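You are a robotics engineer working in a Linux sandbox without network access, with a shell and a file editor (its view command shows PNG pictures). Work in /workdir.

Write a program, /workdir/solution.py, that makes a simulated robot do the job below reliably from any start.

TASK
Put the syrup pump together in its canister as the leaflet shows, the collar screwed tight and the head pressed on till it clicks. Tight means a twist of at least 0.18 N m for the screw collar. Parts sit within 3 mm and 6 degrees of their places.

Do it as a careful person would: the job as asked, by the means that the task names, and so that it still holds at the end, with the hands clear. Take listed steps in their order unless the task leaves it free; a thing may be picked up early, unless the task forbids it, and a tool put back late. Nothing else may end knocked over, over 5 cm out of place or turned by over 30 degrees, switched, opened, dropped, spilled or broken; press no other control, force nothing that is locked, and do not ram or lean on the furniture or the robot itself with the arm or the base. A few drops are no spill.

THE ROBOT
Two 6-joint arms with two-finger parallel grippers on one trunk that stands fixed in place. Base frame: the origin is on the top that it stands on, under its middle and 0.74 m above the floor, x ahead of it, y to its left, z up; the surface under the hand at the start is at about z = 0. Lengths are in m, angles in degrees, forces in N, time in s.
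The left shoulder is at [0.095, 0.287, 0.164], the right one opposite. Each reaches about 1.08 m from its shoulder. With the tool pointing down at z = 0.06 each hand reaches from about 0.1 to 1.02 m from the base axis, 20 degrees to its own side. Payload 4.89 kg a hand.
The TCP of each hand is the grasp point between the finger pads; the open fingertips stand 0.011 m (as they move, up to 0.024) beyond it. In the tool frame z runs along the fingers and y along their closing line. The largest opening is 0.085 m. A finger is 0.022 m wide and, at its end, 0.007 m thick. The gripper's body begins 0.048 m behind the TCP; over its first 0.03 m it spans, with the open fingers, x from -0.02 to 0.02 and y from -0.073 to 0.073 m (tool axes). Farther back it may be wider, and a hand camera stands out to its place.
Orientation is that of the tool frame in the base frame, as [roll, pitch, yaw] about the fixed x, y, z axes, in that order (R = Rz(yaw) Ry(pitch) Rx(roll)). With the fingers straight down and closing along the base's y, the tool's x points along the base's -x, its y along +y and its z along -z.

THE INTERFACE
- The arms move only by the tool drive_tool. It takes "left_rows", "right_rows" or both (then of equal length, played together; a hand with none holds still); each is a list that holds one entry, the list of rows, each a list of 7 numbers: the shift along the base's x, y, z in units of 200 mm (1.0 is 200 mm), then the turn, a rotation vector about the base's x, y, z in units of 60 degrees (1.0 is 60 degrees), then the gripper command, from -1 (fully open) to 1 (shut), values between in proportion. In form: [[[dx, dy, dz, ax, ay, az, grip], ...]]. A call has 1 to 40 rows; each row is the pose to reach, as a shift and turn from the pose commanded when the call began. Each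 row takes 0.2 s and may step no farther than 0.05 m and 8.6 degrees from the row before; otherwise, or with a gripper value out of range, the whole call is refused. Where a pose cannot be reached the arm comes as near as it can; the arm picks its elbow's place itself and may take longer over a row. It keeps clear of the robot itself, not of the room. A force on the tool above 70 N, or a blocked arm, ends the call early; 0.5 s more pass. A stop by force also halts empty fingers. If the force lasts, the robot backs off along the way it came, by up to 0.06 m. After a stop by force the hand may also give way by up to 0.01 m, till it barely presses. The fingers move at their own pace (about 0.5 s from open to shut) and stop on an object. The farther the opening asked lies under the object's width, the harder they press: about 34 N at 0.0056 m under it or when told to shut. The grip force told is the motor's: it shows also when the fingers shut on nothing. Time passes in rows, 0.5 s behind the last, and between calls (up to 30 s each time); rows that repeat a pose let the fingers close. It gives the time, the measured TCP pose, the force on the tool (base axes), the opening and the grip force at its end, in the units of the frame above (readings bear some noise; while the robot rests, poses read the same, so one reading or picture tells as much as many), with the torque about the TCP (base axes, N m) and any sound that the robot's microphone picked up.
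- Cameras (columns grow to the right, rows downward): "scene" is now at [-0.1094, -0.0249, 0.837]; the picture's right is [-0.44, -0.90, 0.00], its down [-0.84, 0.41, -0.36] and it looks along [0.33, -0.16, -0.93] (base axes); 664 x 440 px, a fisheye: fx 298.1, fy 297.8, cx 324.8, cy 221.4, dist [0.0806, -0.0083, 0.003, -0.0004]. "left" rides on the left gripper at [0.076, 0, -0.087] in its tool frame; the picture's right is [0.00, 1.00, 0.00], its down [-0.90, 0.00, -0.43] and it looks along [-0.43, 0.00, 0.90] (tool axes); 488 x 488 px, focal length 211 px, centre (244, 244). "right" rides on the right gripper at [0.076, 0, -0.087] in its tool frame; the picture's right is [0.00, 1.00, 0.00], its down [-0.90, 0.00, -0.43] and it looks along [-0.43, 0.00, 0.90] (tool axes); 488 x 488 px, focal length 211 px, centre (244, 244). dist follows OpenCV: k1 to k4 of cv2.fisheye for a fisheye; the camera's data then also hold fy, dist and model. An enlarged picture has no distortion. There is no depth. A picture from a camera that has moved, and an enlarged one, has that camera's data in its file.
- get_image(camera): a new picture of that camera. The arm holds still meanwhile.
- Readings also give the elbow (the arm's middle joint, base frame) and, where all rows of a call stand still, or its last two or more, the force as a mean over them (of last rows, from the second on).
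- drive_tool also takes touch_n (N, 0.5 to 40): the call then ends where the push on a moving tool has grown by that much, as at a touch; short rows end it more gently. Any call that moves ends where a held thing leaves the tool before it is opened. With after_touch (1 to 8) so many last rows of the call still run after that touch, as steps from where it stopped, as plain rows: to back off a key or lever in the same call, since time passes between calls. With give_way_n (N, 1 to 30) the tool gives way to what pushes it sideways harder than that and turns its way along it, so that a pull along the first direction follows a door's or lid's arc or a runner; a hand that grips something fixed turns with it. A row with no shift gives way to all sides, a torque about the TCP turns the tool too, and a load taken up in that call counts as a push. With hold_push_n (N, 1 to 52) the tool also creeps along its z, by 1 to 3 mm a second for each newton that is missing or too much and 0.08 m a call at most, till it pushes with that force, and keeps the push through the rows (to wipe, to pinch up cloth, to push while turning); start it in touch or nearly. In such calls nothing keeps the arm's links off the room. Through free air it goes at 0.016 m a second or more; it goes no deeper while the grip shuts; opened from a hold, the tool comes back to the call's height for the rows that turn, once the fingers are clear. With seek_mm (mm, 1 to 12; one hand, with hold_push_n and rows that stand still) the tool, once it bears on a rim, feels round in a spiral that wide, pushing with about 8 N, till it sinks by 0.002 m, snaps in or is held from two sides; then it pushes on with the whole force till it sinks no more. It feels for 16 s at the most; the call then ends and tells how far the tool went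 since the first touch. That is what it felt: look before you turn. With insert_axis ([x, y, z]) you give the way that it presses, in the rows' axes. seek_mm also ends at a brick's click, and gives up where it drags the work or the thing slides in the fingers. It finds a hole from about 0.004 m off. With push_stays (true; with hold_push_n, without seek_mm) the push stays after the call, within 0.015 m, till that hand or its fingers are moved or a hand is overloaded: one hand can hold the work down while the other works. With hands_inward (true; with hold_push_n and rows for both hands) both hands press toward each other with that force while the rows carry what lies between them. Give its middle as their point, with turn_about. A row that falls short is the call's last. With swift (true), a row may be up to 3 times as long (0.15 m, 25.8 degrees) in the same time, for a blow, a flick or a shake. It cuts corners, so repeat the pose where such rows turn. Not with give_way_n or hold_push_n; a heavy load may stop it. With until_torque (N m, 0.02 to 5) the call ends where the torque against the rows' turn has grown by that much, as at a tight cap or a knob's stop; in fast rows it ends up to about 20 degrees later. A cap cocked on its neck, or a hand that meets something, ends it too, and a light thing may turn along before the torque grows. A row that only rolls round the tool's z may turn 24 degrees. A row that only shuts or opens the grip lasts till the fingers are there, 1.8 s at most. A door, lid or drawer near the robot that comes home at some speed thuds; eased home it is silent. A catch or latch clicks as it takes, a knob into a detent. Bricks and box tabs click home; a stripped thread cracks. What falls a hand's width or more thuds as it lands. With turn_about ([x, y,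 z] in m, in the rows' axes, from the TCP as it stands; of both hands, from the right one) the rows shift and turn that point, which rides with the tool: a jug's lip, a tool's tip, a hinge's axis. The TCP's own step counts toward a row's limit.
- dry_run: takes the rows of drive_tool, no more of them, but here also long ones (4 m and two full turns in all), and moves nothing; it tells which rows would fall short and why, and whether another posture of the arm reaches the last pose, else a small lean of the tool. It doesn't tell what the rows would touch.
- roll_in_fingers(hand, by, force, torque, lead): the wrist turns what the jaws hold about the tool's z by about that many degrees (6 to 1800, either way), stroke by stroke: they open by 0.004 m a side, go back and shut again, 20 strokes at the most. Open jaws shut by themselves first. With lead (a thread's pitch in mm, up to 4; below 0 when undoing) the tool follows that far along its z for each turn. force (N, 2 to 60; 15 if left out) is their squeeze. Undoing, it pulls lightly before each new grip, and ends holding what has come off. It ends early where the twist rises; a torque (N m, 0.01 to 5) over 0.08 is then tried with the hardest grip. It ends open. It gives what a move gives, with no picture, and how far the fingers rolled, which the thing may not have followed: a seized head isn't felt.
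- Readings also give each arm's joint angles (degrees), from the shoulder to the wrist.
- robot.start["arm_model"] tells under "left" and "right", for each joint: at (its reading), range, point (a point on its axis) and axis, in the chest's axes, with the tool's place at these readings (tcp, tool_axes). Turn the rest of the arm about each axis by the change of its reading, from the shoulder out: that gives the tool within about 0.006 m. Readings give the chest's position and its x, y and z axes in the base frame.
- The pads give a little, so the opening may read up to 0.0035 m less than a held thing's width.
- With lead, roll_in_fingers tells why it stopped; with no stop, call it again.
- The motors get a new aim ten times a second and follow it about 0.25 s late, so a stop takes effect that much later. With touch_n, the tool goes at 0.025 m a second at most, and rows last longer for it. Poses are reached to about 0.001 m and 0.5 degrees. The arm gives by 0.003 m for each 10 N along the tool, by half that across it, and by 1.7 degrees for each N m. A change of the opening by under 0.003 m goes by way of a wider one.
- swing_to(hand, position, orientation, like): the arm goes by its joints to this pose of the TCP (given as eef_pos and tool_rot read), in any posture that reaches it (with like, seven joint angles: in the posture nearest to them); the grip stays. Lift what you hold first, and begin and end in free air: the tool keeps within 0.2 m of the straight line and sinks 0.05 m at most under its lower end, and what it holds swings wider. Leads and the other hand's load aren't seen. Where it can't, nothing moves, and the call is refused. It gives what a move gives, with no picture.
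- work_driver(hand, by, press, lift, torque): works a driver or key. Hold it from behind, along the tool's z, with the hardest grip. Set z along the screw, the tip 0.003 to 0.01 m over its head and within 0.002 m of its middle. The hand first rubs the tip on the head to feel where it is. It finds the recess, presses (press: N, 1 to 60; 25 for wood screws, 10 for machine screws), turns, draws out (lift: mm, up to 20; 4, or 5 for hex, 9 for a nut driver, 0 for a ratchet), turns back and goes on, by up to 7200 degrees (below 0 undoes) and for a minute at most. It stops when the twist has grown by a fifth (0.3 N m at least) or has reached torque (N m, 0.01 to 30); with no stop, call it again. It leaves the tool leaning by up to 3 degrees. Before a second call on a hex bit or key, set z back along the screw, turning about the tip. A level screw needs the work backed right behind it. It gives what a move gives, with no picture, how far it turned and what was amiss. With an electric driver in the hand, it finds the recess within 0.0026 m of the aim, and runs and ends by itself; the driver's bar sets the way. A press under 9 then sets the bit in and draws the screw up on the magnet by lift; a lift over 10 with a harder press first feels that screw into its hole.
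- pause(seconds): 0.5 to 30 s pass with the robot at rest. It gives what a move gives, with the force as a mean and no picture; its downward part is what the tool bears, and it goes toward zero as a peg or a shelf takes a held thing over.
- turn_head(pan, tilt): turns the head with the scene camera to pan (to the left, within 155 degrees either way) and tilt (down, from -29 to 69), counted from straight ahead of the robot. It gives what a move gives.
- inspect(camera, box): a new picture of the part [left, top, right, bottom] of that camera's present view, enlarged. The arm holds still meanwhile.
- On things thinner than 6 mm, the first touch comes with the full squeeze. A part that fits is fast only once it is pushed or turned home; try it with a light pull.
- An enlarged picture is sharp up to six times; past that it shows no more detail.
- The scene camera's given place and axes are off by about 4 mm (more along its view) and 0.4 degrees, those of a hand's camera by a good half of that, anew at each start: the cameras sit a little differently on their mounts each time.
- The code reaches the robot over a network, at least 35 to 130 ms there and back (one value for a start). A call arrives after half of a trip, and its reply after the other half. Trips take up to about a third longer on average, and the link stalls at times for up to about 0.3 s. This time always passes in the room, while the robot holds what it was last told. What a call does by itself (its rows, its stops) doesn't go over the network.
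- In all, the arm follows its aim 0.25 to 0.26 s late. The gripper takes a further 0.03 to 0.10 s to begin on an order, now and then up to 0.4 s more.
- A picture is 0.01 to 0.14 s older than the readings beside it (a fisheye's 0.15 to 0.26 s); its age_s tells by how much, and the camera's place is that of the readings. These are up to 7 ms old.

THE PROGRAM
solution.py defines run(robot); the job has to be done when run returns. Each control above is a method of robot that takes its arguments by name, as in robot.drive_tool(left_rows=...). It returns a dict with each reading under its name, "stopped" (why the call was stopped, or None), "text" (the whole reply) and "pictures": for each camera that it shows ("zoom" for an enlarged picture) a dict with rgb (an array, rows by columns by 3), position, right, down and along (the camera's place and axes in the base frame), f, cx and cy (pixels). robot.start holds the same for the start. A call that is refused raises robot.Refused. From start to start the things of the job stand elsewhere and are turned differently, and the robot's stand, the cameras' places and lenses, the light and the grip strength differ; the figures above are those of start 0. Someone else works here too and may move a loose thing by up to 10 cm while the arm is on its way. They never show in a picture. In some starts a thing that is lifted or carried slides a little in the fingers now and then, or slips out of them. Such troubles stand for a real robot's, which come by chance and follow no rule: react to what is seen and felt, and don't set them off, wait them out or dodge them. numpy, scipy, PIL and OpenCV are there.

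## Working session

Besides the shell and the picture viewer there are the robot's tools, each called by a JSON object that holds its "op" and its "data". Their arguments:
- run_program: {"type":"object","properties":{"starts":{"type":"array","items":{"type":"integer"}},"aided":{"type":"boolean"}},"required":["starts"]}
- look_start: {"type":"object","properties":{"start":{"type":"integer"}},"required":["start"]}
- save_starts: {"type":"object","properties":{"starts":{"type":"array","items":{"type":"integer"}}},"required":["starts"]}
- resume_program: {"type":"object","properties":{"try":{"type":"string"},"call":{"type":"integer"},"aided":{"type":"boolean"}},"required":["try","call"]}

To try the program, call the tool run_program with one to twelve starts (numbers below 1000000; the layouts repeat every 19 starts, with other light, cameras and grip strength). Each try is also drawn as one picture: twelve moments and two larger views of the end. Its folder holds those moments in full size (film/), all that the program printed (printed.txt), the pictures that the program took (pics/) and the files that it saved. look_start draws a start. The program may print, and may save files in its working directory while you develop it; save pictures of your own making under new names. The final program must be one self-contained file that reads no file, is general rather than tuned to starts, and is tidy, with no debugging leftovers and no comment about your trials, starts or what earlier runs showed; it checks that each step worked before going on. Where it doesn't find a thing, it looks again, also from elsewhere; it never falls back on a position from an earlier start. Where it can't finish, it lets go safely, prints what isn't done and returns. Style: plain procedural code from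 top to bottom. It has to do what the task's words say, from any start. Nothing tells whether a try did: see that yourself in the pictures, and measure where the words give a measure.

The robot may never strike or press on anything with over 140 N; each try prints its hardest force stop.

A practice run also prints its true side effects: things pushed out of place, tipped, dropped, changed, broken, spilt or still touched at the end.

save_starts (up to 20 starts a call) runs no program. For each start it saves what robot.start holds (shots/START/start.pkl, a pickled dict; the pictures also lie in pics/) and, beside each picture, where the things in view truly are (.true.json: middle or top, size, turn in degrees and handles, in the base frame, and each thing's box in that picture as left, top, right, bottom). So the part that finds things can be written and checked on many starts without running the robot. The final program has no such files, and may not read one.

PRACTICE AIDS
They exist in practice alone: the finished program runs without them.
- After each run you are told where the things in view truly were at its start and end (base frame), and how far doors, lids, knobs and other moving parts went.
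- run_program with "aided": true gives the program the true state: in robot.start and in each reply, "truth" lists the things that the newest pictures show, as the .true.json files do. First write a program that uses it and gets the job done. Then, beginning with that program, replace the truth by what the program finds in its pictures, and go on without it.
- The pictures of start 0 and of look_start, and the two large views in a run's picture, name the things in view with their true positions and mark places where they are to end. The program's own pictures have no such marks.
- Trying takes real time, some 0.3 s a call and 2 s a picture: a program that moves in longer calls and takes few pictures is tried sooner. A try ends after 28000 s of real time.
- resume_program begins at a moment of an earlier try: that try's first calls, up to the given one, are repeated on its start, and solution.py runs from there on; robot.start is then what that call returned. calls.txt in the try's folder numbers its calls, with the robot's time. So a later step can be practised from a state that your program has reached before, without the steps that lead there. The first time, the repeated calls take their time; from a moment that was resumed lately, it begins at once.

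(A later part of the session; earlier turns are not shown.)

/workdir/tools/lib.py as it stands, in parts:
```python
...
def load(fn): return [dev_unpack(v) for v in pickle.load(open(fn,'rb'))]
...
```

```bash
cd /workdir && grep -n "def look_at_pump" -A32 solution.py; cat runs/060_start186/pics/$(ls runs/060_start186/pics | grep json | tail -1)
```

```text
1325:def look_at_pump(cell, hand, name):
1326-    """Where a part sits in or on the pump, or None."""
1327-    park(cell, OTHER[hand])
1328-    seat = seat_of(cell, name)
1329-    if name in ("ball", "spring"):
1330-        return seat if in_barrel(cell, hand, name) else None
1331-    views = close_views(cell, hand, name, shifted(seat, 0.01 * UP), [50, 40, 60], [name, *cell.built])
1332-    check_canister(cell, hand)
1333-    others = all_but(cell, name)
1334-    found = [home_in(name, shifted(seat, lift * UP), views, others, [0.002, 0.002, 0.004, 3, 3, 3]) for lift in (0, 0.012)]
1335-    place = max(found, key=lambda one: one[1])[0]
1336-    return place if agreement_at(name, place, views, others) > 0.38 else None
1337-
1338-
1339-# ---------------------------------------------------------------- gripping
1340-
1341-# Where a part may be held, the best first: (a round piece's axis, the place along it, the width there,
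1342-# how far the fingertips reach past the axis).
1343-AXIS, SPOUT = np.eye(4), pose(turn([0, 1, 0], 92.7), 0.021 * UP)
1344-HOLDS = {"barrel": [(AXIS, 0.098, 0.029, 0.01), (AXIS, 0.066, 0.029, 0.008), (AXIS, 0.125, 0.029, 0.004),
1345-                    (AXIS, 0.026, 0.01, 0.004)],
1346-         "ball": [(AXIS, 0.007, 0.014, 0.0032)],
1347-         "spring": [(AXIS, 0.034, 0.02, 0.006), (AXIS, 0.034, 0.02, 0.0035)],
1348-         "plunger": [(AXIS, 0.06, 0.012, 0.004), (AXIS, 0.04, 0.012, 0.005), (AXIS, 0.007, 0.022, 0.006)],
1349-         "collar": [(AXIS, 0.01, 0.0535, 0.005), (AXIS, 0.012, 0.0535, 0.003)],
1350-         "ring": [(AXIS, 0.007, 0.025, 0.004), (AXIS, 0.009, 0.025, 0.002)],
1351-         "head": [(AXIS, 0.02, 0.0355, 0.008), (AXIS, 0.005, 0.022, 0.005), (SPOUT, 0.045, 0.0086, 0.004)]}
1352-# How far a part's foot has to be under the pump's top for the pump to guide it.
1353-GUIDED = {"barrel": 0.06, "ball": -0.004, "spring": 0.012, "plunger": 0.012, "collar": 0.04, "ring": 0.02, "head": 0.01}
1354-SPARE, STANDOFF, HOVER, NUDGE = 0.012, 0.04, 0.03, 0.07
1355-
1356-
1357-@lru_cache(maxsize=None)
{"position": [0.2566, 0.1501, 0.3919], "right": [0.797, 0.4611, -0.3901], "down": [0.4806, -0.0931, 0.872], "along": [0.3658, -0.8824, -0.2958], "f": 488.1, "cx": 166.5, "cy": 564.3, "age_s": 0.042}
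```

```bash
cd /workdir && grep -n "def in_barrel" -A28 solution.py; cat > tools/inside.py <<'EOF'
import json, glob, numpy as np, cv2
can = {169:(.333,-.05),170:(.246,-.057),171:(.372,.05),172:(.334,-.099),173:(.281,-.087),174:(.4,.022),175:(.387,-.069),176:(.394,.07),177:(.316,.016),178:(.19,-.062),
179:(.344,.003),180:(.378,-.051),219:(.279,-.047),182:(.313,-.03),183:(.296,-.026),184:(.347,-.041),185:(.374,-.066),186:(.294,-.075),187:(.388,-.126),197:(.19,-.062)}
tiles=[]
for s,(x,y) in can.items():
    d=(glob.glob(f'runs/059_start{s}')+glob.glob(f'runs/060_start{s}'))[0]
    got=[]
    for f in sorted(glob.glob(d+'/pics/*.json')):
        if 'true' in f: continue
        j=json.load(open(f)); p=np.array(j['position'])
        t=np.array([x,y,.11])-p
        R=np.array([j['right'],j['down'],j['along']]); l=R@t
        if np.hypot(*t[:2])<0.025 and l[2]>0:
            u,v=j['cx']+j['f']*l[0]/l[2], j['cy']+j['f']*l[1]/l[2]
            if 100<u<400 and 100<v<400: got.append((f,u,v,j['f']/l[2]))
    print(s,[g[0].split('/')[-1] for g in got])
    for f,u,v,k in (got[:1]+got[-1:]):
        im=cv2.imread(f.replace('.json','.png')); h=int(k*0.024)
        c=cv2.resize(cv2.getRectSubPix(im,(2*h,2*h),(u,v)),(160,160))
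        cv2.putText(c,str(s),(2,14),0,0.5,(0,0,255),2); tiles.append(c)
while len(tiles)%8: tiles.append(np.zeros_like(tiles[0]))
cv2.imwrite('/tmp/inside.png',np.vstack([np.hstack(tiles[i:i+8]) for i in range(0,len(tiles),8)]))
EOF
python3 tools/inside.py
```

```text
1310:def in_barrel(cell, hand, name):
1311-    """Look straight down the barrel: the ball brightens its dark bottom, and the spring's last coil glitters."""
1312-    mouth = pump_top(cell)[1]
1313-    if not go_to_see(cell, hand, mouth, [0.15, 0.18], [0], cell.built):
1314-        raise RuntimeError(f"the {hand} hand cannot look into the barrel")
1315-    check_canister(cell, hand)
1316-    view = look(cell, hand, mouth, 0.04)
1317-    floor, coil = apply(seat_of(cell, "spring"), np.outer([0, height_of("spring")], UP))
1318-    if name == "ball":
1319-        middle, border = ring_brightness(view, floor, 0.001, 0.004), ring_brightness(view, floor, 0.009, 0.0115)
1320-        return np.median(middle) > 1.9 * np.median(border)
1321-    rings = ring_brightness(view, coil, 0.0075, 0.0115)
1322-    return np.median((np.maximum.accumulate(rings) / rings).max(0)) > 1.7
1323-
1324-
1325-def look_at_pump(cell, hand, name):
1326-    """Where a part sits in or on the pump, or None."""
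1327-    park(cell, OTHER[hand])
1328-    seat = seat_of(cell, name)
1329-    if name in ("ball", "spring"):
1330-        return seat if in_barrel(cell, hand, name) else None
1331-    views = close_views(cell, hand, name, shifted(seat, 0.01 * UP), [50, 40, 60], [name, *cell.built])
1332-    check_canister(cell, hand)
1333-    others = all_but(cell, name)
1334-    found = [home_in(name, shifted(seat, lift * UP), views, others, [0.002, 0.002, 0.004, 3, 3, 3]) for lift in (0, 0.012)]
1335-    place = max(found, key=lambda one: one[1])[0]
1336-    return place if agreement_at(name, place, views, others) > 0.38 else None
1337-
1338-
169 ['202_zoom.json', '203_zoom.json', '243_zoom.json', '244_zoom.json']
170 ['200_zoom.json', '201_zoom.json', '237_zoom.json', '238_zoom.json']
171 ['192_zoom.json', '194_zoom.json', '236_zoom.json', '237_zoom.json']
172 ['191_zoom.json', '192_zoom.json', '232_zoom.json', '233_zoom.json']
173 ['199_zoom.json', '200_zoom.json', '260_zoom.json', '261_zoom.json', '303_zoom.json', '304_zoom.json']
174 ['195_zoom.json', '196_zoom.json', '237_zoom.json', '238_zoom.json']
175 ['193_zoom.json', '194_zoom.json', '236_zoom.json', '237_zoom.json']
176 ['189_zoom.json', '190_zoom.json', '232_zoom.json', '233_zoom.json']
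177 ['211_zoom.json', '212_zoom.json', '253_zoom.json', '254_zoom.json']
178 ['189_zoom.json', '190_zoom.json', '240_zoom.json', '241_zoom.json', '292_zoom.json', '293_zoom.json']
179 ['203_zoom.json', '204_zoom.json', '249_zoom.json', '250_zoom.json']
180 ['203_zoom.json', '204_zoom.json', '239_zoom.json', '240_zoom.json']
219 ['194_zoom.json', '195_zoom.json', '238_zoom.json', '239_zoom.json']
182 ['198_zoom.json', '199_zoom.json', '240_zoom.json', '241_zoom.json']
183 ['196_zoom.json', '197_zoom.json', '244_zoom.json', '245_zoom.json', '313_zoom.json', '315_zoom.json', '317_zoom.json']
184 ['191_zoom.json', '192_zoom.json', '236_zoom.json', '237_zoom.json']
185 ['195_zoom.json', '196_zoom.json', '243_zoom.json', '245_zoom.json']
186 ['210_zoom.json', '211_zoom.json', '266_zoom.json', '267_zoom.json', '317_zoom.json', '318_zoom.json', '550_zoom.json', '552_zoom.json', '554_zoom.json', '562_zoom.json', '565_zoom.json']
187 ['188_zoom.json', '189_zoom.json', '234_zoom.json', '235_zoom.json']
197 ['197_zoom.json', '198_zoom.json', '240_zoom.json', '241_zoom.json']
```

```bash
cd /workdir && sed -i 's/(got\[:1\]+got\[-1:\])/[got[1], got[5 if s in (173,178,186) else 3]]/' tools/inside.py && python3 tools/inside.py >/dev/null
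```

```text
(no output)
```

View /tmp/inside.png

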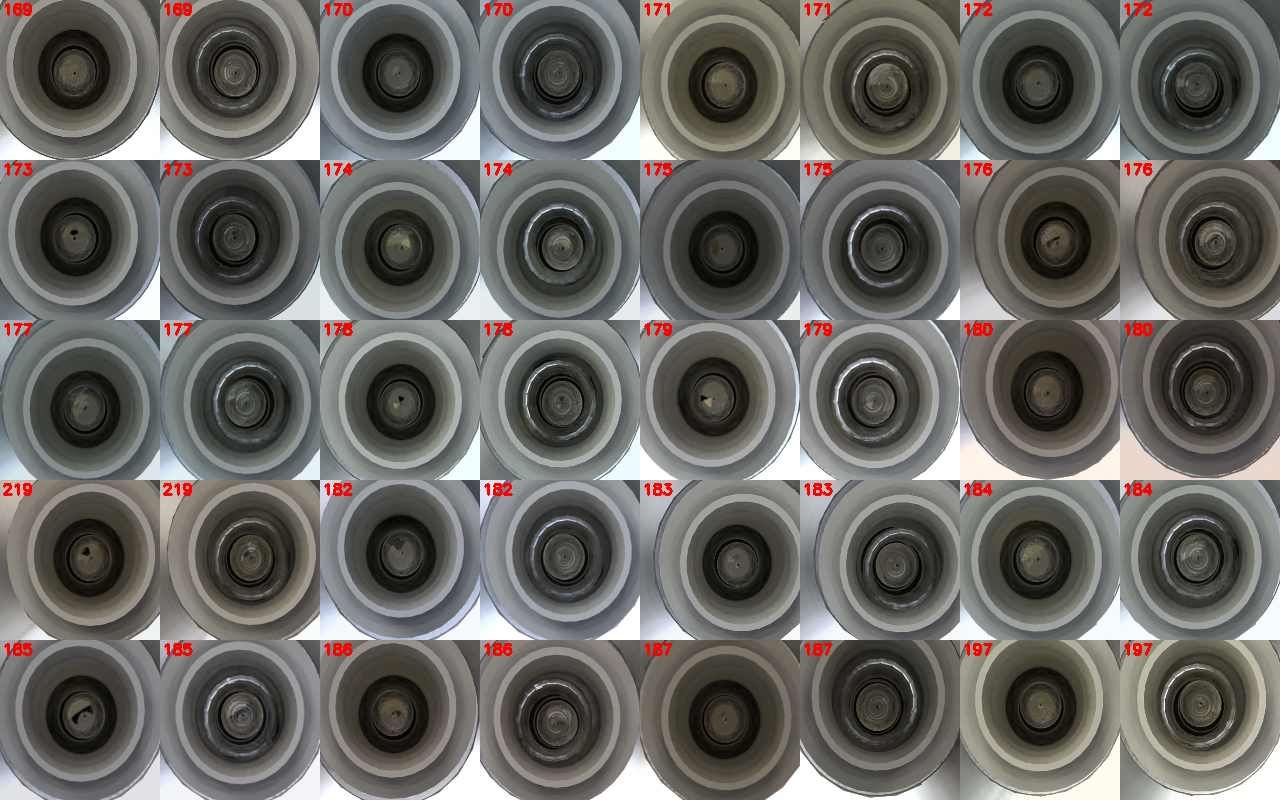

